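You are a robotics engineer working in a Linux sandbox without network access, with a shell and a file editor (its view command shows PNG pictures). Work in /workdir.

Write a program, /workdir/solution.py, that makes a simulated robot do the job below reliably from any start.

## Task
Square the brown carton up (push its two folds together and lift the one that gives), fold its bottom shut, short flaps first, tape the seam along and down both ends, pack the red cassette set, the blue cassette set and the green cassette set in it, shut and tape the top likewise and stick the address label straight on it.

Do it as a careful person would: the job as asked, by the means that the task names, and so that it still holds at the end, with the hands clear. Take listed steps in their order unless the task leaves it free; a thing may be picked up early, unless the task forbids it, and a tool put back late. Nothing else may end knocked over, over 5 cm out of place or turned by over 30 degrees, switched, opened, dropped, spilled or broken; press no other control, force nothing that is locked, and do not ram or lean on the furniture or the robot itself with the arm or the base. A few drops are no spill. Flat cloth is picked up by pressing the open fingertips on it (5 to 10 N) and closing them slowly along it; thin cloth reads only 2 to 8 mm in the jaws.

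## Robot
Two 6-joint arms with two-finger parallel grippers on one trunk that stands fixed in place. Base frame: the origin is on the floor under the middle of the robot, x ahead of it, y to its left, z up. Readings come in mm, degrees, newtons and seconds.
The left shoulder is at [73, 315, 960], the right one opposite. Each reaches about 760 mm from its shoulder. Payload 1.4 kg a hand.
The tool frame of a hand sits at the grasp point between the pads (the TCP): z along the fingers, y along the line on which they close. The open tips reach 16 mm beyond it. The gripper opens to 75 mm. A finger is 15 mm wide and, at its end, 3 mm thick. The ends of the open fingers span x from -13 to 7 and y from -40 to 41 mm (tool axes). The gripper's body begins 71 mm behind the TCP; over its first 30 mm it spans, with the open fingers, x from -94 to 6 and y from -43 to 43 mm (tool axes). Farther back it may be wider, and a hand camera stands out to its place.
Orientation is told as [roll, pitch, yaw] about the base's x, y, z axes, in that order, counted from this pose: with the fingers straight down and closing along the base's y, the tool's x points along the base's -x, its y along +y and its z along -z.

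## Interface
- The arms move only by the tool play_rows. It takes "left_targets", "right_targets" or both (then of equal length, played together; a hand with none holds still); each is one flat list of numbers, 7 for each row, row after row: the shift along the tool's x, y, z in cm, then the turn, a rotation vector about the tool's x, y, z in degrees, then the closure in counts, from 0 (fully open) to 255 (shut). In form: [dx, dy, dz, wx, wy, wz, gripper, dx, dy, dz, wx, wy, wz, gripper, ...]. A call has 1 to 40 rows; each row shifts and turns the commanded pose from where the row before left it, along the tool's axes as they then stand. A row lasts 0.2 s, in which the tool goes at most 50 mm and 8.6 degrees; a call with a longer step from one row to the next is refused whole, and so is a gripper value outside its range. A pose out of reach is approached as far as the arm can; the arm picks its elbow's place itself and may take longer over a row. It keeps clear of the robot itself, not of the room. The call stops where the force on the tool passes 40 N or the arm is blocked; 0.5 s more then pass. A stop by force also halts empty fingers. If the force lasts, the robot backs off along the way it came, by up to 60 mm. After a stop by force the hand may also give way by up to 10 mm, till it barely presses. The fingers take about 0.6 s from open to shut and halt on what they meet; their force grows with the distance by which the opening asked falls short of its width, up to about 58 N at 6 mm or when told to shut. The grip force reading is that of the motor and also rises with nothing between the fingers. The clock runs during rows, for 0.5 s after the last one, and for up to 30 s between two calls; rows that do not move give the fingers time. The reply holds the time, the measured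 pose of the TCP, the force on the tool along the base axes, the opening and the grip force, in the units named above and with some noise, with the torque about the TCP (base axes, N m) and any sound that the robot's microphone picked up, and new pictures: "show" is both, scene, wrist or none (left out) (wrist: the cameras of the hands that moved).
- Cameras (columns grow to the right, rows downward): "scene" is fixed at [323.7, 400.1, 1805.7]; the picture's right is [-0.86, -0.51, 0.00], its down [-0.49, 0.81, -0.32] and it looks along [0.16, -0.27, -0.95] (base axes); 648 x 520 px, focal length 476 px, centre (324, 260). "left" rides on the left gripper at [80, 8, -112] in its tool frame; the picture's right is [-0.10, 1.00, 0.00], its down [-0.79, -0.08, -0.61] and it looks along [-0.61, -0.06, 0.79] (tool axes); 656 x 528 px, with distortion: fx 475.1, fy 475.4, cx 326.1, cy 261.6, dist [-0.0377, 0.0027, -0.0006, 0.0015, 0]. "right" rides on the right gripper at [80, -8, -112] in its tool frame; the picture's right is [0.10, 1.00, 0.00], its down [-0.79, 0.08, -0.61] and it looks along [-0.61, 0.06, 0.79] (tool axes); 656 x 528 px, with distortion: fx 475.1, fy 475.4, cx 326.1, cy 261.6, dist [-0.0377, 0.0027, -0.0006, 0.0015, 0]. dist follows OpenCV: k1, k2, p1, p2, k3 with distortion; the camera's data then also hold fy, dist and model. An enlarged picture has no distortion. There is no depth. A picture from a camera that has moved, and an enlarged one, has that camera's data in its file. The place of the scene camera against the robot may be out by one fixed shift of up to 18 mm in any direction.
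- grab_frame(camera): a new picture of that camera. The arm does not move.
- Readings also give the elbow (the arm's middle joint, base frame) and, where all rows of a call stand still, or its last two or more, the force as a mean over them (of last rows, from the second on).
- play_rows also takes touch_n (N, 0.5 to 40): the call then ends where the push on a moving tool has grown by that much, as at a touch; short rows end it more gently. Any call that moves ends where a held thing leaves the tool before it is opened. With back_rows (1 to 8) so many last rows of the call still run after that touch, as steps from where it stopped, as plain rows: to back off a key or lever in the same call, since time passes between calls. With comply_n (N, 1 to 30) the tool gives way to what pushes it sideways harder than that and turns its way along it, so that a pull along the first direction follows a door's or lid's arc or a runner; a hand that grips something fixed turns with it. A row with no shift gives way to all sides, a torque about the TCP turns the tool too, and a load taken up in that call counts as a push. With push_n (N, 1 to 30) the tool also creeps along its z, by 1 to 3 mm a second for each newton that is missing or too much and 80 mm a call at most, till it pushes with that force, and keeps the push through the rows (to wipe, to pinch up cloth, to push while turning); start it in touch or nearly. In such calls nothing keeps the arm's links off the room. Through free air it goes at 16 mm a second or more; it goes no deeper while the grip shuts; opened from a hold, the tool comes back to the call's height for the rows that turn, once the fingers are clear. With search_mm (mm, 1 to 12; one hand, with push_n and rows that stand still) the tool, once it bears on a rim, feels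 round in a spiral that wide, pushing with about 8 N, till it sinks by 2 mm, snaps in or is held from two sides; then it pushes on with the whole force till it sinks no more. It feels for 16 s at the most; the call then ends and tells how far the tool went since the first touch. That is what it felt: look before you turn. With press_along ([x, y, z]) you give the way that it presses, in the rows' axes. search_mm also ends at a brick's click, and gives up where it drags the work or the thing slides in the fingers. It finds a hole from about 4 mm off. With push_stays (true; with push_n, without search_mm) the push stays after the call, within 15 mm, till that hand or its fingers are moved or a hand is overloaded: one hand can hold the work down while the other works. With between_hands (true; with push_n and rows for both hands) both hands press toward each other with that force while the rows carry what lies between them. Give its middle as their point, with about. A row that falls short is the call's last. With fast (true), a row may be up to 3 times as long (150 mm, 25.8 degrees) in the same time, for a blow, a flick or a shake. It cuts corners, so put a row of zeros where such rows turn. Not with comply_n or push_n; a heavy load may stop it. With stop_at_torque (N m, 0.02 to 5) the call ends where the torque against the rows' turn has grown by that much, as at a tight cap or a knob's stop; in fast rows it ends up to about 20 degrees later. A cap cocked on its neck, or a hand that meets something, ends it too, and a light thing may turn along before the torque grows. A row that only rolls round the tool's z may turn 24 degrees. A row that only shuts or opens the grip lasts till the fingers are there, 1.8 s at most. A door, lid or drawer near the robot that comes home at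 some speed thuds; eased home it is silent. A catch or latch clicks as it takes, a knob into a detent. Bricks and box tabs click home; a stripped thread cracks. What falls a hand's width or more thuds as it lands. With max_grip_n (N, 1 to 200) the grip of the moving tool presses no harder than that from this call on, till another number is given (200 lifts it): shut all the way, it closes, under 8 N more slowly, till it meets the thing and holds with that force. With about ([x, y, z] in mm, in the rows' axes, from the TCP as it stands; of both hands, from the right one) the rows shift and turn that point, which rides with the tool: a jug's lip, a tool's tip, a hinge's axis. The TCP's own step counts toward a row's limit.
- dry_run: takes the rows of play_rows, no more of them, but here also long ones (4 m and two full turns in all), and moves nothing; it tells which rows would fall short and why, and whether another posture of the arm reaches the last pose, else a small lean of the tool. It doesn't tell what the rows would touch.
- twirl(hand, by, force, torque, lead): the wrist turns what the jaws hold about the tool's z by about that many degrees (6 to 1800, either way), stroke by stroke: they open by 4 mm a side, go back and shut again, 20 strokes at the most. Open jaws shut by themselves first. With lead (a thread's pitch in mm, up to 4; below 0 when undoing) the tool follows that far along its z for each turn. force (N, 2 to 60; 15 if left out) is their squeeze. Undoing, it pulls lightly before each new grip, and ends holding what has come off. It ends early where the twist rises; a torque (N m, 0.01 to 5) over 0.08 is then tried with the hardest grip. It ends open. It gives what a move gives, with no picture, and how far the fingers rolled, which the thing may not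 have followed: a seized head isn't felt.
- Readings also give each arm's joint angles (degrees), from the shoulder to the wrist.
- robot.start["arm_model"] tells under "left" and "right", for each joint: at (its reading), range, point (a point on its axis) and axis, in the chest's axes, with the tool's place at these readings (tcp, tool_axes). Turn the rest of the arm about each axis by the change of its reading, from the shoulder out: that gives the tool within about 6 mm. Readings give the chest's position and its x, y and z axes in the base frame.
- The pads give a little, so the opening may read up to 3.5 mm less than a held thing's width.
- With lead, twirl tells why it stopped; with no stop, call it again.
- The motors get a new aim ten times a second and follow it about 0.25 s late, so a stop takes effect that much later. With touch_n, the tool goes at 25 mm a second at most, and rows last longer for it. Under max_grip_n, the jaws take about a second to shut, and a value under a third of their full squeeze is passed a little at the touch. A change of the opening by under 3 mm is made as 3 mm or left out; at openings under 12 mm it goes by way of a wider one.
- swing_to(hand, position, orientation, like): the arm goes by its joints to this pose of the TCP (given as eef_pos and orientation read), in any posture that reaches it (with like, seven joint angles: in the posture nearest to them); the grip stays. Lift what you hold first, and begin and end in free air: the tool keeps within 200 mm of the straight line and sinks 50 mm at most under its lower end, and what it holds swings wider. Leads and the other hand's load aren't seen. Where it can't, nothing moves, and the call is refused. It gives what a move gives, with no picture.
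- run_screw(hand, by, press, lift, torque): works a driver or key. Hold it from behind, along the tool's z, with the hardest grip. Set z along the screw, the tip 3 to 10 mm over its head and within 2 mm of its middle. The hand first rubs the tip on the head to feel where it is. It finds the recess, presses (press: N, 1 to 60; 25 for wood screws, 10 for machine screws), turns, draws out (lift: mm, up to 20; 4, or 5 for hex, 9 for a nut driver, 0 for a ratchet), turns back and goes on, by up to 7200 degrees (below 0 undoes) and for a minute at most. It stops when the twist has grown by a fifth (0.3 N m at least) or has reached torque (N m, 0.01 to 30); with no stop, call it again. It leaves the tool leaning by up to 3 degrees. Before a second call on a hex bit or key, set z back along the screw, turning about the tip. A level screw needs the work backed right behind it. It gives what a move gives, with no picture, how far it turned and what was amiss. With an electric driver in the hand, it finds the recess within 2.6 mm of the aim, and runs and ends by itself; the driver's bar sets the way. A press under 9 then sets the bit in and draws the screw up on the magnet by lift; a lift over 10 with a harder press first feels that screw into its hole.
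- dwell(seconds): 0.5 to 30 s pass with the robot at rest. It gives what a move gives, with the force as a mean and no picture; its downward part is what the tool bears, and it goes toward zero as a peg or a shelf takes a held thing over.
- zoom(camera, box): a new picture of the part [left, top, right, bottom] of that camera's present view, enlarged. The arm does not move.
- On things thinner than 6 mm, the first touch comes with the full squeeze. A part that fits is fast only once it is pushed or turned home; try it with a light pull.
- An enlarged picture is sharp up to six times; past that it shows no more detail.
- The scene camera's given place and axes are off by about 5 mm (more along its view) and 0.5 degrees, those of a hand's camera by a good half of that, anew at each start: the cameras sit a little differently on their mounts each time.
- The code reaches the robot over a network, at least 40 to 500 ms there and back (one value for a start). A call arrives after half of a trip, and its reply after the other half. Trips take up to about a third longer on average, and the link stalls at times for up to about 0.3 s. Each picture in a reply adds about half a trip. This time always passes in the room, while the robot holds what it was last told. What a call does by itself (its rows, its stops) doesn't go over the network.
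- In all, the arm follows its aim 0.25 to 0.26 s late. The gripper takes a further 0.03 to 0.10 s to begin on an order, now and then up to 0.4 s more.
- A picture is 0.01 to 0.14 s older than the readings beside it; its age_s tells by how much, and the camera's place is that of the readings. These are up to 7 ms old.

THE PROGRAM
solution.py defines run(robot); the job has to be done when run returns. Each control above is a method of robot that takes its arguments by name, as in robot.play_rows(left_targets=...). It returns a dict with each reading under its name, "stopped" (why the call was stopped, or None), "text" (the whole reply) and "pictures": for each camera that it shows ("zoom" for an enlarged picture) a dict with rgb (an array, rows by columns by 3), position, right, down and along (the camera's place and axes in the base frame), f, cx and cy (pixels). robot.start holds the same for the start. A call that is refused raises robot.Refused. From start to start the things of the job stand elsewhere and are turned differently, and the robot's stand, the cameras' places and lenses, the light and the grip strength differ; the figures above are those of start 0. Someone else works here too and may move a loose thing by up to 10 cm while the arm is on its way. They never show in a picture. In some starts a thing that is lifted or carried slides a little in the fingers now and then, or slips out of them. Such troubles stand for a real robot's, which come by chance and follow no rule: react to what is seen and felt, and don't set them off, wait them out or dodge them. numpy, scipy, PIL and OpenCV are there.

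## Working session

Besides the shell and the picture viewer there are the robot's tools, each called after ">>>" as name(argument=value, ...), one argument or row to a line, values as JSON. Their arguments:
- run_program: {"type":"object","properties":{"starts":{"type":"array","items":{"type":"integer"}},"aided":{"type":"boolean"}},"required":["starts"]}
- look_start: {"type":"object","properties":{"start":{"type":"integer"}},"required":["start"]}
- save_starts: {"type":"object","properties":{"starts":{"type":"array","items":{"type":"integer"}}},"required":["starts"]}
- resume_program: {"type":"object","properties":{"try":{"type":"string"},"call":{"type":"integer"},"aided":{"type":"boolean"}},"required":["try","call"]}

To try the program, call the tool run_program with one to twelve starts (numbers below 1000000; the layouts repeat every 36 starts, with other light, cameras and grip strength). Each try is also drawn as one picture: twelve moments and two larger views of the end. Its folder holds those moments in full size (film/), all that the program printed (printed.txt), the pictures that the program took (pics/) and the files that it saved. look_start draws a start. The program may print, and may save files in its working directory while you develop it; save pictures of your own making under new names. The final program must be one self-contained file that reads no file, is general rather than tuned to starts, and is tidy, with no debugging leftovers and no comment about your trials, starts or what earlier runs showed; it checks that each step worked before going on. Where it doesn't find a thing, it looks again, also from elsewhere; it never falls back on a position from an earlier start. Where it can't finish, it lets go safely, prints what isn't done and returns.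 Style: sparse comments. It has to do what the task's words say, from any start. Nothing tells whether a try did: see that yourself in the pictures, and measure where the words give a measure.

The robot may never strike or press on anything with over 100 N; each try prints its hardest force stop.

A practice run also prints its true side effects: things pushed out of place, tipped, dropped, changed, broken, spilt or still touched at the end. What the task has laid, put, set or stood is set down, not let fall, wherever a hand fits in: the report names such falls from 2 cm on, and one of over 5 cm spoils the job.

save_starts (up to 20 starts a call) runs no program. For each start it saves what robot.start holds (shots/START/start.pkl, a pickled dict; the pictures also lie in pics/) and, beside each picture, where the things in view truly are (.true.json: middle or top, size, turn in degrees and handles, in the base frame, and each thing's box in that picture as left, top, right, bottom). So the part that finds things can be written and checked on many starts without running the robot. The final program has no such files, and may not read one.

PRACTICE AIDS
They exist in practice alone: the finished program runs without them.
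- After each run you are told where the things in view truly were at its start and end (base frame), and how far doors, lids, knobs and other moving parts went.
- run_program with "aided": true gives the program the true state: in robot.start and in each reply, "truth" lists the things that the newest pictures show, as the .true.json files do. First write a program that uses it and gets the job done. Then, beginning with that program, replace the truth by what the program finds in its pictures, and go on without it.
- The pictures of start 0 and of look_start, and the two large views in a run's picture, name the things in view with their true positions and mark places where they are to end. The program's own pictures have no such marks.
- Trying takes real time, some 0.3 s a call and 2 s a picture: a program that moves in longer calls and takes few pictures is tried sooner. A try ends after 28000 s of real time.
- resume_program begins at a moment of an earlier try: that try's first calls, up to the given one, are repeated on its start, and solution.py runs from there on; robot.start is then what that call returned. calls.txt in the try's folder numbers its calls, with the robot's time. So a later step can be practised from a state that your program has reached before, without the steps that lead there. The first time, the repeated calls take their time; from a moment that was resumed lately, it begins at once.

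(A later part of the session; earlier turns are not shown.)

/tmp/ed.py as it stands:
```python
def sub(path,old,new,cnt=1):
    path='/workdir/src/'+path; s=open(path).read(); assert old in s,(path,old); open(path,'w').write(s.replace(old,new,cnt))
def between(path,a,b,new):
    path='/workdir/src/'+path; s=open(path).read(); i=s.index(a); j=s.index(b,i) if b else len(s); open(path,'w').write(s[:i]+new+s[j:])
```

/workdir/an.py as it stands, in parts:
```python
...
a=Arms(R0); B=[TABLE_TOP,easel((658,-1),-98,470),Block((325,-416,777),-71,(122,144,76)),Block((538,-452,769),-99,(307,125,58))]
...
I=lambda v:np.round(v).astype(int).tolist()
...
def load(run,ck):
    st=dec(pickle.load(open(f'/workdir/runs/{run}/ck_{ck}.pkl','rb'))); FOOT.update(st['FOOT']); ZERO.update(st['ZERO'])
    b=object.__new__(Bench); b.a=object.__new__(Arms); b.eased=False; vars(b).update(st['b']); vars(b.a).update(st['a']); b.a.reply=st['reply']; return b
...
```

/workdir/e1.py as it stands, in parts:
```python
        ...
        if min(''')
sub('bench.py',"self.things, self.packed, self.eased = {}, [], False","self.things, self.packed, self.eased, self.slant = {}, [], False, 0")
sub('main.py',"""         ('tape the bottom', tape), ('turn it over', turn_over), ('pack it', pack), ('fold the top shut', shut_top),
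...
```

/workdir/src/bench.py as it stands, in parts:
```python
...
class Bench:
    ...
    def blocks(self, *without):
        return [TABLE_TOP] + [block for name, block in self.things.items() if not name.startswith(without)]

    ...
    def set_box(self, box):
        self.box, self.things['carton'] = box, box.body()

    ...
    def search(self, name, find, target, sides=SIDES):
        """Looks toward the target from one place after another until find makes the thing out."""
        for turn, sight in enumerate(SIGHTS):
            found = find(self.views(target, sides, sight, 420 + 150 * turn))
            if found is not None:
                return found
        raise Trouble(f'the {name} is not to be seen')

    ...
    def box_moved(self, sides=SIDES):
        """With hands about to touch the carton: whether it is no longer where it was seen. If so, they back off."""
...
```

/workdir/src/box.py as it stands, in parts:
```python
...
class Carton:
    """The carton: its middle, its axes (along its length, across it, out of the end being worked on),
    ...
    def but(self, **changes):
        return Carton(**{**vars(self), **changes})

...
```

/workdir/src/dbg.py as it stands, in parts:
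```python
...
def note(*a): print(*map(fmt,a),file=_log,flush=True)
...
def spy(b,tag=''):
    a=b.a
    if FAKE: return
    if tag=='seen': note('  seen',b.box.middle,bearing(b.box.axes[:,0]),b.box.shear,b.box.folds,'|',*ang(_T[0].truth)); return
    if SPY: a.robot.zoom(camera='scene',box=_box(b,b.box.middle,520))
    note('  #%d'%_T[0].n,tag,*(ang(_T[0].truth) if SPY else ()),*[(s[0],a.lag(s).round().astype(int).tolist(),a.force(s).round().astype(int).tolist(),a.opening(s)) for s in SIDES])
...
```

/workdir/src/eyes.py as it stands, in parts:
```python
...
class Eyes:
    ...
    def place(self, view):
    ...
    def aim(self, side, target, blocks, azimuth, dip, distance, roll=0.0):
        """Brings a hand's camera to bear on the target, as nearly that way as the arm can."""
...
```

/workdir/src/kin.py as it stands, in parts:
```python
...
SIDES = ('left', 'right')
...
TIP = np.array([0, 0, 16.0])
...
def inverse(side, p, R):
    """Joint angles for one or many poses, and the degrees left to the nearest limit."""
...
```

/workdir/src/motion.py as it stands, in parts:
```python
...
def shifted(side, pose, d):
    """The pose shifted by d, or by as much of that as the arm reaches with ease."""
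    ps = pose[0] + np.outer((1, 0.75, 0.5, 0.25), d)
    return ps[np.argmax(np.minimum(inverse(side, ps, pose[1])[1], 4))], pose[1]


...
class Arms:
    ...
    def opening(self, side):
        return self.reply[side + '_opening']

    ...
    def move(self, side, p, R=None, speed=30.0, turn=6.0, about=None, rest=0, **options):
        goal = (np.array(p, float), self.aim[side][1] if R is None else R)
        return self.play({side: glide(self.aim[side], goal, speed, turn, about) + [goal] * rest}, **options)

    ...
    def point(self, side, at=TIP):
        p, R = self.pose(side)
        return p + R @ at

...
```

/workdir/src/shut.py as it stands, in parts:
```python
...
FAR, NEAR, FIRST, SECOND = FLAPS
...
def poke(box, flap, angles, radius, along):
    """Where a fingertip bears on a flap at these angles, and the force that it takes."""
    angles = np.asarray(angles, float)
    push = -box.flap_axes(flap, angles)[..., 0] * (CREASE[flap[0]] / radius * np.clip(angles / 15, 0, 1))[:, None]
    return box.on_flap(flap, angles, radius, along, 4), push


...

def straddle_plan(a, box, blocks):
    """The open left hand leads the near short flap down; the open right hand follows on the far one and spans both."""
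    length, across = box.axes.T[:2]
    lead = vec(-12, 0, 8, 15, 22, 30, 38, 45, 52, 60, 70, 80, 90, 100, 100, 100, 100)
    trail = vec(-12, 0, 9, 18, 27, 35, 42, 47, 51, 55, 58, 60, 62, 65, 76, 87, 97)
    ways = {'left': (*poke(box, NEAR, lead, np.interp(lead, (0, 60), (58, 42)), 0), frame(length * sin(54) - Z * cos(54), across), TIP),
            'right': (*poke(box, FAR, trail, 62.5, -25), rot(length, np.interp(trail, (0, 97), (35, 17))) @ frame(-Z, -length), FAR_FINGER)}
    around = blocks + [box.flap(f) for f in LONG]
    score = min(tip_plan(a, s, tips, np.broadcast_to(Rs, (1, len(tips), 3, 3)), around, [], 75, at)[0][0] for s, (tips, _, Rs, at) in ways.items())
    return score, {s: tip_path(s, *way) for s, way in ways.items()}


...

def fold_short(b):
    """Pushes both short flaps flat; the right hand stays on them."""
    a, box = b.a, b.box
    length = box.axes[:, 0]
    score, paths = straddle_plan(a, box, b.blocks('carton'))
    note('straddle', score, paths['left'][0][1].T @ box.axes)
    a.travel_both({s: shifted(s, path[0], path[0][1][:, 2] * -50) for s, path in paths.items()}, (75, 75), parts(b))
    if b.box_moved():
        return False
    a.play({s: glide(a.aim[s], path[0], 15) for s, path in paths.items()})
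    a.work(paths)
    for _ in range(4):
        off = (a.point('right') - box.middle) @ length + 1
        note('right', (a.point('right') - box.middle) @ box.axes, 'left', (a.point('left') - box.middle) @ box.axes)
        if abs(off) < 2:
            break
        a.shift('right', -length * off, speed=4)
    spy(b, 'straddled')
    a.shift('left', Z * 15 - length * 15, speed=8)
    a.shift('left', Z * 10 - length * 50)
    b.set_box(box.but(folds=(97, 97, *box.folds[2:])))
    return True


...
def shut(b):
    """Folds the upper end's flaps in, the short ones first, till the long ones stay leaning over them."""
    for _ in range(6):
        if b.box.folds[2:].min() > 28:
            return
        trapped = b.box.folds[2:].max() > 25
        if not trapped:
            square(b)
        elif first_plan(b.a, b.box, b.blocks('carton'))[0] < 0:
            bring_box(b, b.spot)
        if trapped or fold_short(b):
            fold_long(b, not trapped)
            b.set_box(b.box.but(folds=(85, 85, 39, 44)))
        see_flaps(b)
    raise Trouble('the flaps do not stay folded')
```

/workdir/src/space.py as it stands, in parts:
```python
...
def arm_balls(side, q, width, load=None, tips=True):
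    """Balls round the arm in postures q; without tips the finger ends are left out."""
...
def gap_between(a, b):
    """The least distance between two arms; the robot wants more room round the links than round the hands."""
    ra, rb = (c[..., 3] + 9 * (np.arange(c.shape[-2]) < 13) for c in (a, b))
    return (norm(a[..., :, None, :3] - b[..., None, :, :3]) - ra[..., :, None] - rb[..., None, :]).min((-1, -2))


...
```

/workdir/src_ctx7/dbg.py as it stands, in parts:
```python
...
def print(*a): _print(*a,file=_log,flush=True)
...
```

```bash
cd /workdir; sed -n 1,62p src/carry.py; sed -n 86,215p src/carry.py
```

```text
# How far the fingers lean across a cassette set as they come down on it, how wide they stand, and how awkward that is.
TAKES = np.array([(0, 56, 0), (11, 61, 4.4), (-11, 61, 4.4), (22, 67, 8.8), (-22, 67, 8.8), (0, 44, 14)])
STRAIGHT_DOWN = np.outer((85, 12, 0), Z)


def cassette_grips(shifts, tilts=(0, 7, 14, 25)):
    """The tool's poses in a cassette set's frame."""
    grips = list(itertools.product(shifts, sorted({*tilts, *(-t for t in tilts)}), (1, -1)))
    return (np.array([vec(shift, 0, 26) for shift, _, _ in grips]),
            np.array([frame(vec(sin(tilt), 0, -cos(tilt)), Y * flip) for _, tilt, flip in grips]))


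def leaning(grips, lean):
    """The grips with the fingers leaning across the set, which tilts into line with them as they close."""
    return grips[0] - vec(0, 14 * sin(lean), 17 * abs(sin(lean))), rot(X, lean) @ grips[1]


def from_above(thing, grips, way):
    ps = thing.middle + grips[0] @ thing.axes.T
    return ps[:, None] + way, repeated(thing.axes @ grips[1], len(way))


def putting_scores(a, goal, grips, way, obstacles):
    return a.score('left', *from_above(goal, grips, way), 46, obstacles, other=False)


def taking_scores(b, colour, grips):
    """For each way to come down and each grip. Taken both aslant and off its middle, a set may swing in the fingers."""
    way, around = np.outer((0, 30, 70), Z), b.blocks(colour)
    swings = 7 * np.outer(np.abs(TAKES[:, 0]) > 15, grips[0][:, 0] != 0)
    return np.array([b.a.score('left', *from_above(b.things[colour], leaning(grips, lean), way), width, around, other=False)
                     for lean, width, _ in TAKES]) - swings


def cassette_again(b, colour, views, least=0.58):
    """A cassette set as it stands or lies now, first sought where it was; or None."""
    old, others, masked = b.things[colour], b.solids(colour), b.blocks('carton', 'feeder', *ORDER)
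    yaw, found, best = bearing(upright(old).axes[:, 0]), None, least
    for form, anywhere in itertools.product((cassette, toppled, on_end), (False, True)):
        for guess in cassette_guesses(views, colour, form, others, masked) if anywhere else [(*old.middle[:2], yaw)]:
            k, support, _ = fit(lambda k: [form(*k)], (*guess, 0), (6, 6, 4, 1.5), views, colour, others, 6)
            if support > best and b.box.body().distance(form(*k).middle) > 0:
                found, best = form(*k[:2], yaw + wrap(k[2] - yaw, 180)), support + 0.05
            if best > 0.88:
                return found
    return found


def seek_cassette(b, colour):
    b.things[colour] = b.search(f'{colour} cassette set', lambda views: cassette_again(b, colour, views), b.things[colour].middle, ['left'])


def stays_put(b, colour):
    """With the left hand over a cassette set: finds it again and returns whether it is about as it was."""
    old = b.things[colour]
    now = cassette_again(b, colour, [b.e.hand('left'), b.e.scene(old.middle, 380)])
    if now is None:
        seek_cassette(b, colour)
        return False
    b.things[colour] = now
    return norm(now.middle - old.middle) < 12 and norm(rotvec(old.axes.T @ now.axes)) < 10

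def lose_cassette(b, colour, grip):
    """Finds a set that has slipped out of the fingers, and whatever it may have struck."""
    a = b.a
    b.things[colour] = cassette(*a.point('left')[:2], bearing(a.pose('left')[1] @ grip[1][0]))
    a.hold('left', None)
    a.grip('left', 47)
    a.shift('left', Z * np.clip(TABLE + 160 - a.point('left')[2], 0, 100), speed=20)
    seek_cassette(b, colour)
    glance(b)


def scooping(thing, grip, side):
    """A toppled set all but fills the jaws: one finger goes down beside it and nudges it along while the other comes down."""
    finger, poses = vec(0, 37.5 * side * np.sign(grip[1][2, 1]), 16), []
    for beside, up, roll in ((12, 70, 22), (12, 6, 22), (-5, 6, 22), (-9, 6, 12), (-13, 6, 0), (-13, 0, 0)):
        R = rot(X, side * roll) @ grip[1]
        poses.append(holding((thing.middle, thing.axes), (grip[0] + grip[1] @ finger + vec(0, up, side * beside) - R @ finger, R)))
    return poses


def path_score(a, poses, around):
    return a.score('left', *(np.array([x]) for x in zip(*poses)), 75, around[1:], around[:1], False)[0]


def scooping_plan(b, thing, around):
    """The grip on a toppled set and the side it is scooped from; and their score."""
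    grips = [(vec(0, 3 + 16 * cos(tilt), 0), frame(vec(sin(tilt), -cos(tilt), 0), Z * flip)) for tilt in (0, 18, -18, 35, -35) for flip in (1, -1)]
    return first_good(itertools.product(grips, (1, -1)), [lambda option: path_score(b.a, scooping(thing, *option), around)], 5)


def righting_plan(b, colour, grip):
    """The poses by which the hand sets a scooped set down nearly upright and draws its finger out from under it."""
    thing, around = b.things[colour], b.blocks(colour)
    places, outlines = parking_places(b, floor_taken([b.things['carton']]))
    places = sorted(itertools.compress(places, gap(outlines, around[1:]) > 45), key=lambda p: norm(p.middle - thing.middle))

    def way(place, roll):
        p, R = holding((place.middle, place.axes @ rot(X, 17) @ rot(Y, roll)), grip)
        return [(p + Z * 60, R), (p + Z * 2, R), (p + Z * 2 - unit(R[:, 2] * (1, 1, 0)) * 55, R)]

    def room_beyond(poses):
        fallen = vec(*(poses[1][0] + 1.2 * (poses[1][0] - poses[2][0]))[:2], TABLE + 20, 0)
        return min(inside(b.table, fallen), gap(fallen[None], around[1:])) - 55

    ways = (way(turned, roll) for place in places[::3] for turned in either_way(place) for roll in (0, 180))
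    return first_good(ways, [room_beyond, lambda poses: path_score(b.a, poses, around)], 2.5)


def drag_cassette(b, colour):
    """Presses on a set that cannot be gripped where it is and slides it toward open table."""
    a, thing, around = b.a, b.things[colour], b.blocks(colour)
    rim, top, leans = outline(thing), thing.middle + Z * upright(thing).size[2] / 2, hands(range(0, 360, 30), (10, 25, 40, 55), range(-90, 91, 45))

    def merit(d):
        rims = rim + np.outer((0, 0.2, 0.4, 0.7, 1), (*d, 0))[:, None]
        room = np.minimum(gap(rims, around[1:]), inside(b.table, rims).min(-1) + 15)
        return min(room[-1], 90) - abs(norm((top + d - FOOT['left'])[:2]) - 390) / 2 - 20 * max(0, min(room[0], 12) - room.min())

    def plan(d, side):
        tips = top + np.outer((0, 0, 0.5, 1, 1), d) + np.outer((45, 0, 0, 0, 45), Z)
        scores, ps, Rs = tip_plan(a, side, tips, leans, around, [])
        return best_path((np.minimum(scores, 6) - 2 * Rs[:, 0, 2, 2], ps, Rs))

    shifts = sorted((far * heading(yaw) for far in (60, 120) for yaw in range(0, 360, 20)), key=merit, reverse=True)[:6]
    (d, side), score = first_good(itertools.product(shifts, SIDES), [lambda option: plan(*option)[0]], 4)
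    note('drag', colour, side, top, d, score)
    if score < 0:
        raise Trouble(f'the {colour} cassette set is out of reach')
    _, ps, Rs = plan(d, side)
    a.closure[side] = 255
    a.reach(side, ps[0], Rs[0], b.blocks())
    touch = a.feel(side, -Z, 58)
    if touch is not None and touch[2] < top[2] + 18:
        start = a.pose(side)[0]
        a.play({side: [braced(side, start + d * t, Rs[0], -Z * 6) for t in np.linspace(0, 1, 22)]})
        b.things[colour] = Block(thing.middle + d, thing.axes, thing.size)
    a.move(side, a.pose(side)[0] + Z * 50, Rs[0], speed=10)
    a.park('right', b.blocks())
    seek_cassette(b, colour)


def right_cassette(b, colour):
    """Stands a toppled cassette set on its long edge again, or at least brings it nearer to that."""
    a, ((grip, side), taking) = b.a, scooping_plan(b, b.things[colour], b.blocks(colour))
    way, putting = righting_plan(b, colour, grip) if taking >= 0 else (None, -np.inf)
    note('right', colour, taking, putting, grip[1][:, 2], way and way[1][0])
    if putting < -2:
        return drag_cassette(b, colour)
    a.closure['left'] = 0
    a.reach('left', *scooping(b.things[colour], grip, side)[0], b.blocks())
    a.level('left')
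    if not stays_put(b, colour):
        return None
    poses = scooping(b.things[colour], grip, side)
    a.move('left', *poses[0])
    a.play({'left': through(poses[:2], 12) + through(poses[1:], 3, 2.5)})
    if not 66 < a.grip('left', 0, max_grip_n=14) < 74:
        a.grip('left', 75)
        a.move('left', *poses[0], speed=10)
        return seek_cassette(b, colour)
    hold_cassette(a, grip)
    try:
        a.shift('left', Z * 35, speed=10)
        a.travel('left', *way[0], b.blocks(colour))
        a.level('left')
        a.move('left', way[1][0] + Z * 14, speed=8)
        a.feel('left', -Z, 30, 3)
    except Slipped:
        return lose_cassette(b, colour, grip)
    a.hold('left', None)
    b.things[colour] = cassette(*a.point('left')[:2], bearing(way[1][1] @ grip[1][0]))
    a.grip('left', 75)
    a.shift('left', -Z * 3, speed=2)
    a.shift('left', way[2][0] - way[1][0], speed=4)
    a.shift('left', Z * 40)
    return seek_cassette(b, colour)


def pick_cassette(b, colour, goals, way, obstacles, grips):
    """Grips a cassette set so that it can be set down at one of the goals; returns that goal and the grip, or None."""
    a, putting = b.a, np.array([putting_scores(b.a, g, grips, way, obstacles) for g in goals])[:, None]
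    awkward = 6 * np.abs(grips[1][:, 0, 2]) + np.abs(grips[0][:, 0]) / 6 + TAKES[:, 2:]
    for _ in range(10):
        thing = b.things[colour] = max(either_way(b.things[colour]), key=lambda way: way.axes[:, 2] @ (FOOT['left'] - way.middle))
        if abs(thing.axes[2, 1]) > 0.5:
            right_cassette(b, colour)
            continue
        scores = np.minimum(taking_scores(b, colour, grips) - 2, putting)
        table = np.minimum(scores, 7) * 3 - awkward - 0.3 * np.arange(len(goals))[:, None, None]
        g, i, k = np.unravel_index(np.argmax(table), table.shape)
```

```bash
cd /workdir; for r in runs/09[358]_* runs/100_*; do awk -v r=${r:5} '/^right \[/{l=$0} /straddled/{sub(/.*left/,"",l); printf "%s%s", (n++?" ":r" "), l} END{print ""}' $r/log.txt; done | tr -s ' ' | grep . | paste - - | cut -c1-200; grep "checkpoint 5" runs/100_start182/log.txt; grep -n "FLAP *=\|LENGTH *=\|LENGTH," src/box.py | head -3; python3 pc.py 4 400 100_start181:$(awk '$2>262 && $2<320 && ($4=="zoom"||$4=="grab_frame") {printf "%s,", $1}' runs/100_start181/calls.txt | cut -d, -f1-8)
```

```text
093_start144 [-56.7 -2.3 41.3] [-58.5 -1.5 40.9]	093_start145 [-58.8 -1. 40.8] [-61.6 2.7 43.6]
093_start146 [-60.5 -2.7 41.2] [-59.2 -1.6 42.8]	093_start147 [-56.3 -2. 43.2] [-58.7 3.1 42.4]
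093_start148 [-61.3 -1.8 43.7] [-58.5 -0.1 41.1]	093_start149 [-60.7 -2.2 43. ] [-62.2 -2.9 42.5]
093_start151 [-59. -1.6 42.3] [-60.3 2.5 40.3]	093_start152 [-58.5 -3.2 42.9] [-59.8 -0.5 41.7]
093_start153 [-60.6 -0.9 43.6] [-59.8 -1. 41.6]	093_start154 [-60.3 -0.8 42.2] [-57.8 -0.1 40. ]
093_start155 [-57.9 -3.4 43.7] [-57.5 0.3 42. ]	095_start156 [-57.2 -0.7 41.3] [-61.8 -1.8 41.5]
095_start157 [-59.8 0.7 41.7] [-61.5 0.8 42.7]	095_start158 [-57.9 -2.1 43. ]
095_start159 [-59.6 -0.8 42.1] [-56.4 -2. 41.6]	095_start160 [-59.9 -3.9 41.9] [-60.9 2.5 41.1]
095_start161 [-58.7 1.3 42.8] [-59.7 1.6 40.7]	095_start162 [-61.1 -5.5 42.9] [-56.9 -2.5 40.4]
095_start163 [-59.1 -0.7 42.4] [-58.3 0.7 41.1]	095_start164 [-57.9 3.2 42.5] [-59.4 -0.8 42.6]
095_start165 [-61.1 -2.7 41.9]	095_start166 [-58.2 -5.9 42. ]
095_start167 [-58.9 -2.2 42.8] [-57.8 -0.6 40.9]	098_start172 [-56.5 -1. 41.9] [-61.5 3.1 42.3]
098_start173 [-57.9 -1.5 43. ] [-58.3 3.7 41.9]	098_start174 [-61.1 -2.6 37.8] [-60.4 1.9 42.3]
098_start177 [-61.9 -1.1 42.6] [-60.6 1.4 42.8]	100_start180 [-58. -3.4 42.5] [-60.6 0. 41.2]
100_start182 [-72.9 3.9 29.2] [-65.2 -0.1 38. ] [-68.7 3. 33.4]	100_start188 [-58.7 0.8 41.7] [-59.8 -1.7 41.1]
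== checkpoint 5 call 298 t 563.9 cpu 117.0
1:LENGTH, WIDTH, DEPTH, FLAP = 200.0, 140.0, 96.0, 72.0
45:        return [Block(self.wall(f)[0], self.flap_axes(f, 0), ((3, WIDTH, 88), (3, LENGTH, DEPTH))[f[0]]) for f in FLAPS]Traceback (most recent call last):
  File "/workdir/pc.py", line 9, in <module>
    for c in map(int,calls.split(',')):
             ~~~^^^^^^^^^^^^^^^^^^^^^^
ValueError: invalid literal for int() with base 10: ''
```

View /tmp/m.png

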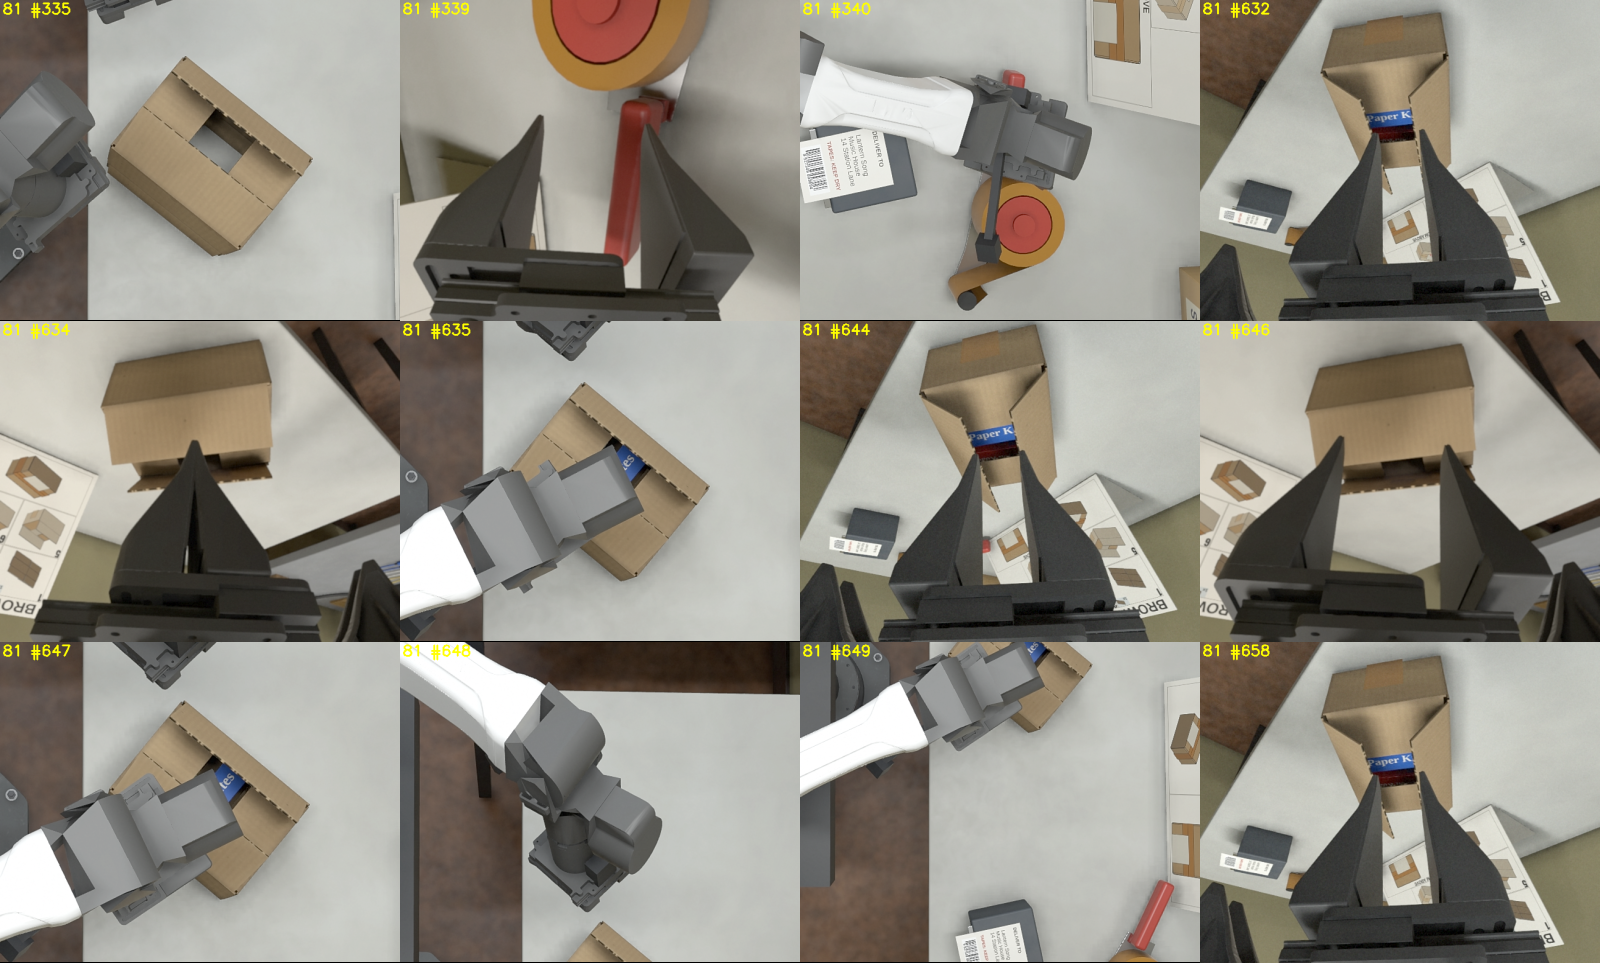

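```bash
cd /workdir; sed -n 215,275p src/carry.py; cat > /tmp/e2.py <<'E'
from ed import *
sub('shut.py',"np.interp(lead, (0, 60), (58, 42))","np.interp(lead, (30, 85), (64, 42))")
sub('shut.py',"poke(box, FAR, trail, 62.5, -25)","poke(box, FAR, trail, np.interp(trail, (0, 45), (57, 62.5)), -25)")
sub('shut.py',"""    spy(b, 'straddled')
""","""    spy(b, 'straddled')
    folded = (a.point('left') - box.middle) @ (length + Z) > -25.5
""")
sub('shut.py',"""    b.set_box(box.but(folds=(97, 97, *box.folds[2:])))
    return True
""","""    if folded:
        b.set_box(box.but(folds=(97, 97, *box.folds[2:])))
    else:
        a.move('right', *shifted('right', a.aim['right'], Z * 90), speed=12)
    return folded
""")
sub('shut.py','''"""Pushes both short flaps flat; the right hand stays on them."""''','''"""Pushes both short flaps flat; the right hand stays on them. Returns whether the left one felt its flap under it."""''')
E
python3 /tmp/e2.py; cat > src/xg.py <<'E'
class Enough(BaseException): pass
_fl=fold_long
def fold_long(b,s): raise Enough
_run0=run
def run(robot):
    try: _run0(robot)
    except Enough: note('ENOUGH')
E
./mk3.sh 6 100_start182 5; cat > t_s.py <<'E'
from an import *
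b=load('100_start182',5)
for box in (b.box,Carton((485,-50,859),-40),Carton((485,-50,790),-40,under=[90]*4)):
    score,paths=straddle_plan(b.a,box,b.blocks('carton')); print(score)
    L,Rr=(arm_balls(s,inverse(s,np.array([k[0] for k in paths[s]]),np.array([k[1] for k in paths[s]]))[0],75) for s in SIDES)
    print(I(gap_between(L,Rr)))
    print([I((p+R@TIP-box.middle)@box.axes)[::2] for p,R in paths['left']])
E
python3 t_s.py; git diff 2>/dev/null | head -0
```

```text
        g, i, k = np.unravel_index(np.argmax(table), table.shape)
        note('pick', colour, g, TAKES[i], grips[0][k], grips[1][k][:, 2], scores[g, i, k], goals[g].middle[:2])
        if scores[g, i, k] < -1:
            return None
        grip, (lean, width, _) = (grips[0][k], grips[1][k]), TAKES[i]
        p, R = holding((thing.middle, thing.axes), leaning(grip, lean))
        a.closure['left'] = counts(width)
        a.reach('left', p + Z * 70, R, b.blocks())
        if not stays_put(b, colour):
            continue
        p, R = holding((b.things[colour].middle, b.things[colour].axes), leaning(grip, lean))
        a.move('left', p + Z * 45, R)
        if width < 50:
            a.level('left')
        if not a.move('left', p, speed=12) and 30 < a.grip('left', 0, max_grip_n=14) < 42 + abs(lean) / 1.5:
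            hold_cassette(a, grip)
            return goals[g], grip
        a.grip('left', width)
        a.move('left', p + Z * 70, R)
        seek_cassette(b, colour)
    raise Trouble(f'the {colour} cassette set could not be gripped')


def lower_cassette(b, colour, stops, ready):
    """Takes the held set down by the stops; returns whether it got there, and else lifts it out again."""
    a = b.a
    a.travel('left', *stops[0], b.blocks(colour), margin=26)
    a.level('left')
    if not ready():
        return False
    stopped = a.play({'left': through(stops[:-1], 16) + glide(stops[-2], (stops[-1][0] - Z * 2, stops[-1][1]), 4)})
    note('put', a.lag('left'), a.opening('left'), a.reply['left_grasp_force'])
    if a.opening('left') < 20:
        raise Slipped('the cassette set has left the fingers')
    left = stops[-1][0] - a.pose('left')[0]
    if norm(left) < 14 or not stopped and norm(left[:2]) < 8 and norm(left) < 19:
        return True
    a.play({'left': through([a.pose('left')] + [stop for stop in stops[::-1] if stop[0][2] > a.pose('left')[0][2]], 16)})
    return False


def set_aside(b, colour, grip):
    """Lowers the held set onto free table near where it stood."""
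    a, home, around = b.a, b.things[colour], b.blocks(colour)
    places, outlines = parking_places(b, floor_taken([b.things['carton']]))
    places = sorted(itertools.compress(places, gap(outlines, around[1:]) > 30), key=lambda p: norm(p.middle - home.middle))
    fits = lambda place: putting_scores(a, place, (grip[0][None], grip[1][None]), STRAIGHT_DOWN, around)[0]
    b.things[colour] = place = first_good((turned for p in (home, *places) for turned in either_way(p)), [fits], 4)[0]
    p, R = holding((place.middle, place.axes), grip)
    a.travel('left', p + STRAIGHT_DOWN[0], R, around)
    a.move('left', p + Z * 35, speed=12)
    a.feel('left', -Z, 45, 4)


def move_cassette(b, colour, goals, way, obstacles, grips, ready=lambda: True):
    """Carries a cassette set to one of the goals, to which way leads down; returns False if no grip serves.

    If the goal is not ready or free, the set is put aside."""
    a = b.a
    for _ in range(4):
        picked = pick_cassette(b, colour, goals, way, obstacles, grips)
resume /workdir/runs/100_start182/ck_5.pkl 298
9.473933051724742
[145, 121, 96, 75, 61, 46, 35, 29, 26, 24, 22, 19, 16, 14, 14, 14, 13]
[[-119, 106], [-106, 108], [-94, 110], [-85, 111], [-79, 108], [-71, 103], [-67, 95], [-64, 87], [-62, 79], [-62, 70], [-63, 58], [-67, 47], [-69, 38], [-71, 29], [-71, 29], [-71, 29], [-71, 29]]
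8.721803665135917
[146, 121, 97, 76, 62, 47, 37, 31, 28, 26, 22, 20, 17, 15, 15, 17, 15]
[[-119, 106], [-106, 108], [-94, 111], [-85, 111], [-78, 108], [-71, 103], [-67, 95], [-64, 87], [-62, 78], [-62, 69], [-64, 57], [-68, 46], [-71, 36], [-73, 27], [-73, 27], [-73, 27], [-73, 27]]
8.721803665135948
[146, 121, 97, 76, 62, 47, 37, 31, 28, 26, 23, 20, 18, 15, 15, 17, 15]
[[-119, 106], [-106, 108], [-94, 111], [-85, 112], [-78, 108], [-71, 103], [-67, 95], [-64, 87], [-62, 79], [-62, 69], [-64, 57], [-68, 46], [-71, 36], [-73, 27], [-73, 27], [-73, 27], [-73, 27]]
```

>>> resume_program(
  try="100_start182",
  call=298,
  aided=true,
)

```text
start 182: the program ran to its end; ended at 713 s after 77 calls; force stops 0; side effects: none; picture: runs/101_start182/film.png
truly, at the start (base frame, mm): brown carton middle [332.0, 62.0, 742.0], turned -83.0 degrees; cassette set middle [292.0, 254.0, 776.0], turned -165.0 degrees; brown carton inside top [290.0, 57.0, 814.0], turned -83.0 degrees; cassette set middle [414.0, 362.0, 776.0], turned 10.0 degrees; cassette set middle [336.0, 498.0, 776.0], turned -124.0 degrees; address label middle [283.0, -289.0, 815.0], turned -77.0 degrees; brown carton front bottom flap middle [248.0, 52.0, 742.0], turned to 0.0 degrees (shut 90.0, open 0.0); brown carton left bottom flap middle [249.0, 83.0, 748.0], turned to 0.0 degrees (shut 90.0, open 0.0); brown carton left wall middle [328.0, 92.0, 748.0], turned to 2.0 degrees (shut 90.0, open 0.0); brown carton back bottom flap middle [264.0, -87.0, 750.0], turned to 0.0 degrees (shut 90.0, open 0.0); brown carton back wall middle [348.0, -77.0, 750.0], turned to 178.0 degrees (shut 90.0, open 0.0); brown carton left top flap middle [408.0, 101.0, 748.0], turned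 to 0.0 degrees (shut 90.0, open 0.0); brown carton front top flap middle [415.0, 72.0, 742.0], turned to 0.0 degrees (shut 90.0, open 0.0); brown carton back top flap middle [431.0, -67.0, 750.0], turned to 0.0 degrees (shut 90.0, open 0.0); label feeder middle [308.0, -283.0, 777.0], turned -77.0 degrees
truly, at the end (base frame, mm): brown carton middle [471.0, 77.0, 859.0], turned 160.0 degrees; cassette set middle [398.0, 461.0, 776.0], turned -120.0 degrees; brown carton inside top [446.0, 10.0, 901.0], turned 160.0 degrees; cassette set middle [235.0, 461.0, 776.0], turned 91.0 degrees; cassette set middle [336.0, 498.0, 776.0], turned -124.0 degrees; address label middle [283.0, -289.0, 815.0], turned -77.0 degrees; brown carton back bottom flap middle [426.0, -30.0, 930.0], turned to 50.1 degrees (shut 90.0, open 0.0); brown carton right bottom flap middle [381.0, 32.0, 904.0], turned to 88.5 degrees (shut 90.0, open 0.0); brown carton front bottom flap middle [463.0, 56.0, 935.0], turned to 39.7 degrees (shut 90.0, open 0.0); brown carton right wall middle [348.0, 46.0, 859.0], turned to 87.6 degrees (shut 90.0, open 0.0); brown carton back wall middle [416.0, -56.0, 859.0], turned to 92.4 degrees (shut 90.0, open 0.0); brown carton left bottom flap middle [506.0, -11.0, 904.0], turned to 88.2 degrees (shut 90.0, open 0.0); brown carton right top flap middle [348.0, 46.0, 779.0], turned to 0.3 degrees (shut 90.0, open 0.0); label feeder middle [308.0, -283.0, 777.0], turned -77.0 degrees; brown carton left wall middle [539.0, -24.0, 859.0], turned to 87.6 degrees (shut 90.0, open 0.0); brown carton back top flap middle [417.0, -55.0, 775.0], turned to 0.5 degrees (shut 90.0, open 0.0)
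truly, parts that move: brown carton front bottom flap turns from 90 (shut) to 0 (open) degrees: 0 at the start, -0.3 to 69.1 on the way, 39.7 at the end; brown carton left bottom flap turns from 90 (shut) to 0 (open) degrees: 0 at the start, 0 to 100.8 on the way, 88.2 at the end; brown carton left wall turns from 90 (shut) to 0 (open) degrees: 2 at the start, 2 to 120.5 on the way, 87.6 at the end; brown carton back bottom flap turns from 90 (shut) to 0 (open) degrees: 0 at the start, -16 to 90 on the way, 50.1 at the end; brown carton back wall turns from 90 (shut) to 0 (open) degrees: 178 at the start, 59.5 to 178 on the way, 92.4 at the end; brown carton left top flap turns from 90 (shut) to 0 (open) degrees: 0 at the start, 0 to 0.5 on the way, 0.4 at the end; brown carton front top flap turns from 90 (shut) to 0 (open) degrees: 0 at the start, -0.1 to 4.1 on the way, 0.6 at the end; brown carton back top flap turns from 90 (shut) to 0 (open) degrees: 0 at the start, -0.6 to 0.6 on the way, 0.5 at the end
```

```bash
cd /workdir; cut -c1-210 runs/101_start182/log.txt | head -50; sed -n 275,305p src/carry.py; grep -A14 "pick red" runs/100_start181/log.txt | head -8 | cut -c1-200; awk '$2>255 && $2<325' runs/100_start181/calls.txt | awk '{printf "%s:%s:%s ", $1,$2,substr($4,1,1)}'
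```

```text
>> 6 fold the bottom shut
straddle 9.5 [[-0.59  0.   -0.81] [ 0.    1.    0.  ] [ 0.81 -0.   -0.59]]
moved? [ 0.4  1.1  1.1 -0.2] 92.4 1840
right [  9.1 -17.2  44.2] left [-65.6   1.7  37.8]
right [  3.8 -18.1  41. ] left [-65.7   1.7  37.6]
right [ -1.7 -18.6  41. ] left [-65.8   1.7  37.4]
  #310 straddled W 87.2 Bb:-3 Lb:100 Rb:104 ([426.5  18.5 859. ]) ((162.0 90)) (l (-5 2 -8) (1 0 3) 74.9) (r (-16 -2 -3) (3 2 4) 74.9)
  lift -0.4 (72.3 76.5 91.4)
  seen [426.5  -0.2 859. ] -27.7 87.0 [79.  96.4 -0.3 -4.7] | W 86.8 Bb:-3 Lb:57 Rb:60 ([416.5  -1.5 859. ]) ((152.0 90))
square 10.6 87.0 140.0 (left right) [455.  10. -20.]
moved? [-0.9 -0.2  1.5 -0.7] 78.5 1490
  #330 pinched W 86.6 Bb:-5 Lb:57 Rb:60 ([416.5  -1.5 859.5]) ((152.0 90)) (l (2 0 2) (0 0 0) 2.9) (r (0 0 1) (-1 0 0) 2.9)
  #332 sheared W 88.2 Lb:57 Rb:60 ([443.5   9.5 859. ]) ((159.0 90)) (l (4 -2 3) (-3 -1 0) 2.9) (r (0 1 2) (-1 0 0) 2.9)
  lift 0.3 (73.2)
  seen [453.9  10.7 859. ] -19.7 87.0 [78.7 94.  -0.  -4.9] | W 87.9 Bb:-2 Lb:57 Rb:60 ([444.5   9.5 859. ]) ((159.0 90))
straddle 10.5 [[-0.59 -0.   -0.81] [-0.    1.    0.  ] [ 0.81  0.   -0.59]]
moved? [ 1.   0.5  2.5 -0.8] 83.8 1970
right [  0.5 -21.9  39.1] left [-62.8   1.6  38.1]
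  #350 straddled W 87.4 Bb:-2 Lb:100 Rb:109 ([443.    9.5 859. ]) ((160.0 90)) (l (-8 3 -9) (1 -1 4) 74.9) (r (-3 -1 -1) (0 0 4) 74.9)
first 5.8 [-84.3  71.9 104. ] [[-0.24 -0.   -0.97] [ 0.    1.   -0.  ] [ 0.97 -0.   -0.24]] 70.0 dip -0.0
  #360 first W 87.2 Bb:-2 Fb:69 Lb:89 Rb:87 ([443.   9. 859.]) ((160.0 90)) (l (1 -2 -4) (0 0 4) 2.9) (r (-2 0 3) (0 0 0) 74.9)
second 9.0 [-63.7 -98.9 101.7] [[-0.5  -0.75 -0.43] [-0.87  0.43  0.25] [-0.    0.5  -0.87]]
  #363 second W 87.6 Bb:90 Fb:48 Lb:90 Rb:90 ([446.  17. 859.]) ((161.0 90)) (l (0 -6 -3) (1 1 2) 2.9) (r (-3 -2 -4) (0 -2 8) 0.0)
  lift 1.3 (98.3)
  seen [453.3  11.5 859. ] -19.7 87.6 [87.9 92.  40.6 51.9] | W 87.6 Bb:50 Fb:40 Lb:88 Rb:88 ([443.5  10.5 859. ]) ((160.0 90))
== checkpoint 6 call 375 t 711.4 cpu 8.0
DONE
        picked = pick_cassette(b, colour, goals, way, obstacles, grips)
        if picked is None:
            return False
        goal, grip = picked
        p, R = holding((goal.middle, goal.axes), grip)
        stops = [(p + offset, R) for offset in way]
        try:
            a.shift('left', Z * 35, speed=10)
            there = lower_cassette(b, colour, stops, ready)
            if not there:
                set_aside(b, colour, grip)
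        except Slipped:
            lose_cassette(b, colour, grip)
            continue
        a.hold('left', None)
        a.grip('left', 47)
        if not there:
            a.shift('left', Z * 85, speed=22)
            raise Trouble(f'the place for the {colour} cassette set is not free')
        a.play({'left': through(stops[::-1], 22)})
        b.things[colour] = goal
        return True
    raise Trouble(f'the {colour} cassette set keeps slipping')


def floor_taken(blocks, plans=()):
    """The cells of the table that the blocks take, and the hands where their plans bring them as low as a cassette set."""
    taken = np.any([block.distance(GROUND + Z * (block.middle[2] - TABLE)) < 0 for block in blocks], 0).astype(np.uint8)
    for plan in plans:
        for side, path in plan.items():
            balls = arm_balls(side, inverse(side, *path)[0], 48).reshape(-1, 4)
pick red 1 [ 0. 56.  0.] [ 0.  0. 26.] [-0.62  0.   -0.79] 13.0 [444.5 400. ]
STOP 276.2 stopped in row 6 (left hand): the force on the tool passed its limit at 40 N (the readings are from after the stop); the commanded pose is now the measured one
put [ 0. -0. -0.] 36.8 0.1
TROUBLE Trouble('the place for the red cassette set is not free') make_room bring_carton clear_away move_cassette
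  seen [ 523.8 -245.6  746.3] -76.1 2.1 [0. 0. 0. 0.] | W 2.0  ([ 522.5 -246.   746.5]) ((-76.0 0))
  seen [ 523.2 -244.9  746.6] -76.4 2.4 [0. 0. 0. 0.] | W 2.0  ([ 522.5 -246.   746.5]) ((-76.0 0))
bring [ 506.7 -176.9  -76.4] [500. -40. -82.] False 13
clear red (red) 313 71 1
133:256.0:p 134:257.2:d 135:257.4:g 136:257.8:z 137:260.7:p 138:262.3:p 139:264.6:p 140:266.1:p 141:272.3:p 142:273.3:p 143:274.4:p 144:276.2:p 145:278.0:p 146:284.3:p 147:286.3:p 148:287.4:p 149:288.5:p 150:289.6:p 151:290.7:p 152:291.8:p 153:292.9:p 154:294.0:p 155:295.1:p 156:296.2:p 157:297.3:p 158:298.4:p 159:299.5:p 160:300.4:p 161:301.9:p 162:302.8:p 163:303.9:p 164:306.1:p 165:306.9:p 166:312.1:p 167:313.4:p 168:317.8:p 169:320.4:p 170:321.6:d 171:321.8:g 172:323.0:d 173:323.2:g 174:323.5:z 175:324.1:z 176:324.4:z 
```

```bash
cd /workdir; grep -h "^put" runs/09[358]_*/log.txt runs/100_*/log.txt | awk '{print $NF}' | sort -n | awk '{a[NR]=$1} END{print NR, a[1],a[2],a[3],a[4],a[5],a[NR]}'; cat > /tmp/e3.py <<'E'
from ed import *
sub('shut.py',"np.interp(lead, (30, 85), (64, 42))","np.interp(lead, (10, 85), (62, 42))")
sub('shut.py',"np.interp(trail, (0, 45), (57, 62.5))","62.5")
sub('shut.py',"    folded = (a.point('left') - box.middle) @ (length + Z) > -25.5\n","    felt = (a.point('left') - box.middle) @ (length + Z) > -22\n")
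between('shut.py',"    if folded:\n","def fold_long",'''    b.set_box(box.but(folds=(97, 97, *box.folds[2:])))
    if felt or not b.box_moved():
        return True
    a.move('right', *shifted('right', a.aim['right'], Z * 50), speed=12)
    return False


''')
sub('shut.py',"Returns whether the left one felt its flap under it.","Returns whether the carton stayed in its place.")
sub('carry.py',"    if a.opening('left') < 20:\n        raise Slipped","    if a.opening('left') < 20 or a.reply['left_grasp_force'] < 3:\n        raise Slipped")
sub('bench.py',"420 + 150 * turn","420 * 1.5 ** turn")
E
python3 /tmp/e3.py; grep -n "def scene" -A8 src/eyes.py; cat > src/xg.py <<'E'
def fold_long(b,s):
    note('check',b.box_moved()); raise SystemError
def attempt(b,*actions):
    try:
        for f in actions: f(b)
    except SystemError: pass
E
./mk3.sh 6 100_start182 5 xg
```

```text
159 0.0 0.1 8.0 8.4 8.5 16.6
45:    def scene(self, middle=None, size=420.0):
46-        """The fixed camera's picture, enlarged round middle."""
47-        if middle is None:
48-            return self.view('scene', self.robot.grab_frame(camera='scene')['pictures']['scene'])
49-        whole = self.whole
50-        full = vec(*whole.rgb.shape[1::-1])
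51-        half = full / 2 * np.clip(size * whole.K[0, 0] / norm(middle - whole.p) / full[1], 1 / 6, 0.99)
52-        centre = np.clip(whole.project(middle), half, full - half)
53-        box = [int(v) for v in (*(centre - half), *(centre + half))]
resume /workdir/runs/100_start182/ck_5.pkl 298
```

>>> resume_program(
  try="100_start182",
  call=298,
  aided=true,
)

```text
start 182: the program ran to its end; ended at 593 s after 21 calls; force stops 0; side effects: post carton left bottom is still touched; post carton right bottom is still touched; picture: runs/102_start182/film.png
truly, at the start (base frame, mm): brown carton middle [332.0, 62.0, 742.0], turned -83.0 degrees; cassette set middle [292.0, 254.0, 776.0], turned -165.0 degrees; brown carton inside top [290.0, 57.0, 814.0], turned -83.0 degrees; cassette set middle [414.0, 362.0, 776.0], turned 10.0 degrees; cassette set middle [336.0, 498.0, 776.0], turned -124.0 degrees; address label middle [283.0, -289.0, 815.0], turned -77.0 degrees; brown carton front bottom flap middle [248.0, 52.0, 742.0], turned to 0.0 degrees (shut 90.0, open 0.0); brown carton left bottom flap middle [249.0, 83.0, 748.0], turned to 0.0 degrees (shut 90.0, open 0.0); brown carton left wall middle [328.0, 92.0, 748.0], turned to 2.0 degrees (shut 90.0, open 0.0); brown carton back bottom flap middle [264.0, -87.0, 750.0], turned to 0.0 degrees (shut 90.0, open 0.0); brown carton back wall middle [348.0, -77.0, 750.0], turned to 178.0 degrees (shut 90.0, open 0.0); brown carton left top flap middle [408.0, 101.0, 748.0], turned to 0.0 degrees (shut 90.0, open 0.0); brown carton front top flap middle [415.0, 72.0, 742.0], turned to 0.0 degrees (shut 90.0, open 0.0); brown carton back top flap middle [431.0, -67.0, 750.0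], turned to 0.0 degrees (shut 90.0, open 0.0); label feeder middle [308.0, -283.0, 777.0], turned -77.0 degrees
truly, at the end (base frame, mm): brown carton middle [468.0, 80.0, 859.0], turned 162.0 degrees; cassette set middle [398.0, 461.0, 776.0], turned -120.0 degrees; brown carton inside top [446.0, 11.0, 901.0], turned 162.0 degrees; cassette set middle [235.0, 461.0, 776.0], turned 91.0 degrees; cassette set middle [336.0, 498.0, 776.0], turned -124.0 degrees; address label middle [283.0, -289.0, 815.0], turned -77.0 degrees; brown carton back bottom flap middle [417.0, -56.0, 943.0], turned to -2.1 degrees (shut 90.0, open 0.0); brown carton left bottom flap middle [506.0, -7.0, 900.0], turned to 94.4 degrees (shut 90.0, open 0.0); brown carton right bottom flap middle [379.0, 32.0, 898.0], turned to 98.1 degrees (shut 90.0, open 0.0); brown carton back wall middle [417.0, -55.0, 859.0], turned to 92.8 degrees (shut 90.0, open 0.0); brown carton right wall middle [346.0, 44.0, 859.0], turned to 87.2 degrees (shut 90.0, open 0.0); brown carton front bottom flap middle [468.0, 80.0, 943.0], turned to -0.0 degrees (shut 90.0, open 0.0); brown carton left wall middle [540.0, -19.0, 859.0], turned to 87.2 degrees (shut 90.0, open 0.0); brown carton back top flap middle [418.0, -55.0, 775.0], turned to 0.4 degrees (shut 90.0, open 0.0); brown carton right top flap middle [346.0, 44.0, 779.0], turned to 0.3 degrees (shut 90.0, open 0.0); leaflet middle [745.0, -24.0, 873.0], turned -75.0 degrees
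truly, parts that move: brown carton front bottom flap turns from 90 (shut) to 0 (open) degrees: 0 at the start, 0 to 0 on the way, -0 at the end; brown carton left bottom flap turns from 90 (shut) to 0 (open) degrees: 0 at the start, 0 to 94.6 on the way, 94.4 at the end; brown carton left wall turns from 90 (shut) to 0 (open) degrees: 2 at the start, 2 to 89.1 on the way, 87.2 at the end; brown carton back bottom flap turns from 90 (shut) to 0 (open) degrees: 0 at the start, -2.1 to 0 on the way, -2.1 at the end; brown carton back wall turns from 90 (shut) to 0 (open) degrees: 178 at the start, 90.9 to 178 on the way, 92.8 at the end; brown carton left top flap turns from 90 (shut) to 0 (open) degrees: 0 at the start, 0 to 0.4 on the way, 0.4 at the end; brown carton front top flap turns from 90 (shut) to 0 (open) degrees: 0 at the start, 0 to 0.7 on the way, 0.3 at the end; brown carton back top flap turns from 90 (shut) to 0 (open) degrees: 0 at the start, -0.6 to 0.4 on the way, 0.4 at the end
```

```bash
cd /workdir; cut -c1-210 runs/102_start182/log.txt | head -30
```

```text
>> 6 fold the bottom shut
straddle 7.8 [[-0.59 -0.   -0.81] [-0.    1.   -0.  ] [ 0.81  0.   -0.59]]
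resync right [ 0.1 -1.5  1.8 -2.1 -0.2 -0.1]
moved? [ 1.   0.6  0.1 -0.8] 88.6 1850
right [  7.1 -16.6  45.5] left [-60.1   1.4  42.7]
right [  4.1 -16.4  44.4] left [-60.5   1.5  42.3]
right [  1.4 -16.6  43.5] left [-60.6   1.7  42.2]
right [ -1.8 -16.3  43.3] left [-61.4   1.6  41.6]
  #312 straddled W 87.2 Bb:-2 Lb:95 Rb:103 ([443.5  12.5 859. ]) ((162.0 90)) (l (-9 4 -13) (1 -1 4) 74.9) (r (-17 -4 -5) (4 0 3) 74.9)
moved? [-0.8  1.7  0.3  0.7] 84.6 650
check False
== checkpoint 6 call 319 t 591.9 cpu 1.4
DONE
```

```bash
cd /workdir; cat > /tmp/e4.py <<'E'
from ed import *
between('shut.py',"def straddle_plan","    length, across = box.axes.T[:2]\n    lead",'''def straddle_plan(a, box, blocks, again=False):
    """The open left hand leads the near short flap down; the open right hand follows on the far one and spans both.

    The two pushes have to balance, or the light carton slides. A far flap that has been bent before gets a shorter lever."""
''')
sub('shut.py',"""    ways = {'left': (*poke(box, NEAR, lead, np.interp(lead, (10, 85), (62, 42)), 0)""","""    near_lever = np.interp(lead, (5 + 25 * again, 85), (61 + 3 * again, 42))
    far_lever = np.interp(trail, (0, 45), (62.5 - 5.5 * again, 62.5))
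    ways = {'left': (*poke(box, NEAR, lead, near_lever, 0)""")
sub('shut.py',"poke(box, FAR, trail, 62.5, -25)","poke(box, FAR, trail, far_lever, -25)")
sub('shut.py',"def fold_short(b):","def fold_short(b, again):")
sub('shut.py',"straddle_plan(a, box, b.blocks('carton'))","straddle_plan(a, box, b.blocks('carton'), again)")
sub('shut.py',"    for _ in range(6):\n        if b.box.folds[2:].min() > 28:","    for attempt in range(6):\n        if b.box.folds[2:].min() > 28:")
sub('shut.py',"fold_short(b):\n            fold_long","fold_short(b, attempt > 0):\n            fold_long")
E
python3 /tmp/e4.py; cat > src/xg.py <<'E'
_sp=straddle_plan
def straddle_plan(a,box,blocks,again=False): return _sp(a,box,blocks,again or -1.3)
E
./mk3.sh 6 100_start182 5 xg
```

```text
resume /workdir/runs/100_start182/ck_5.pkl 298
```

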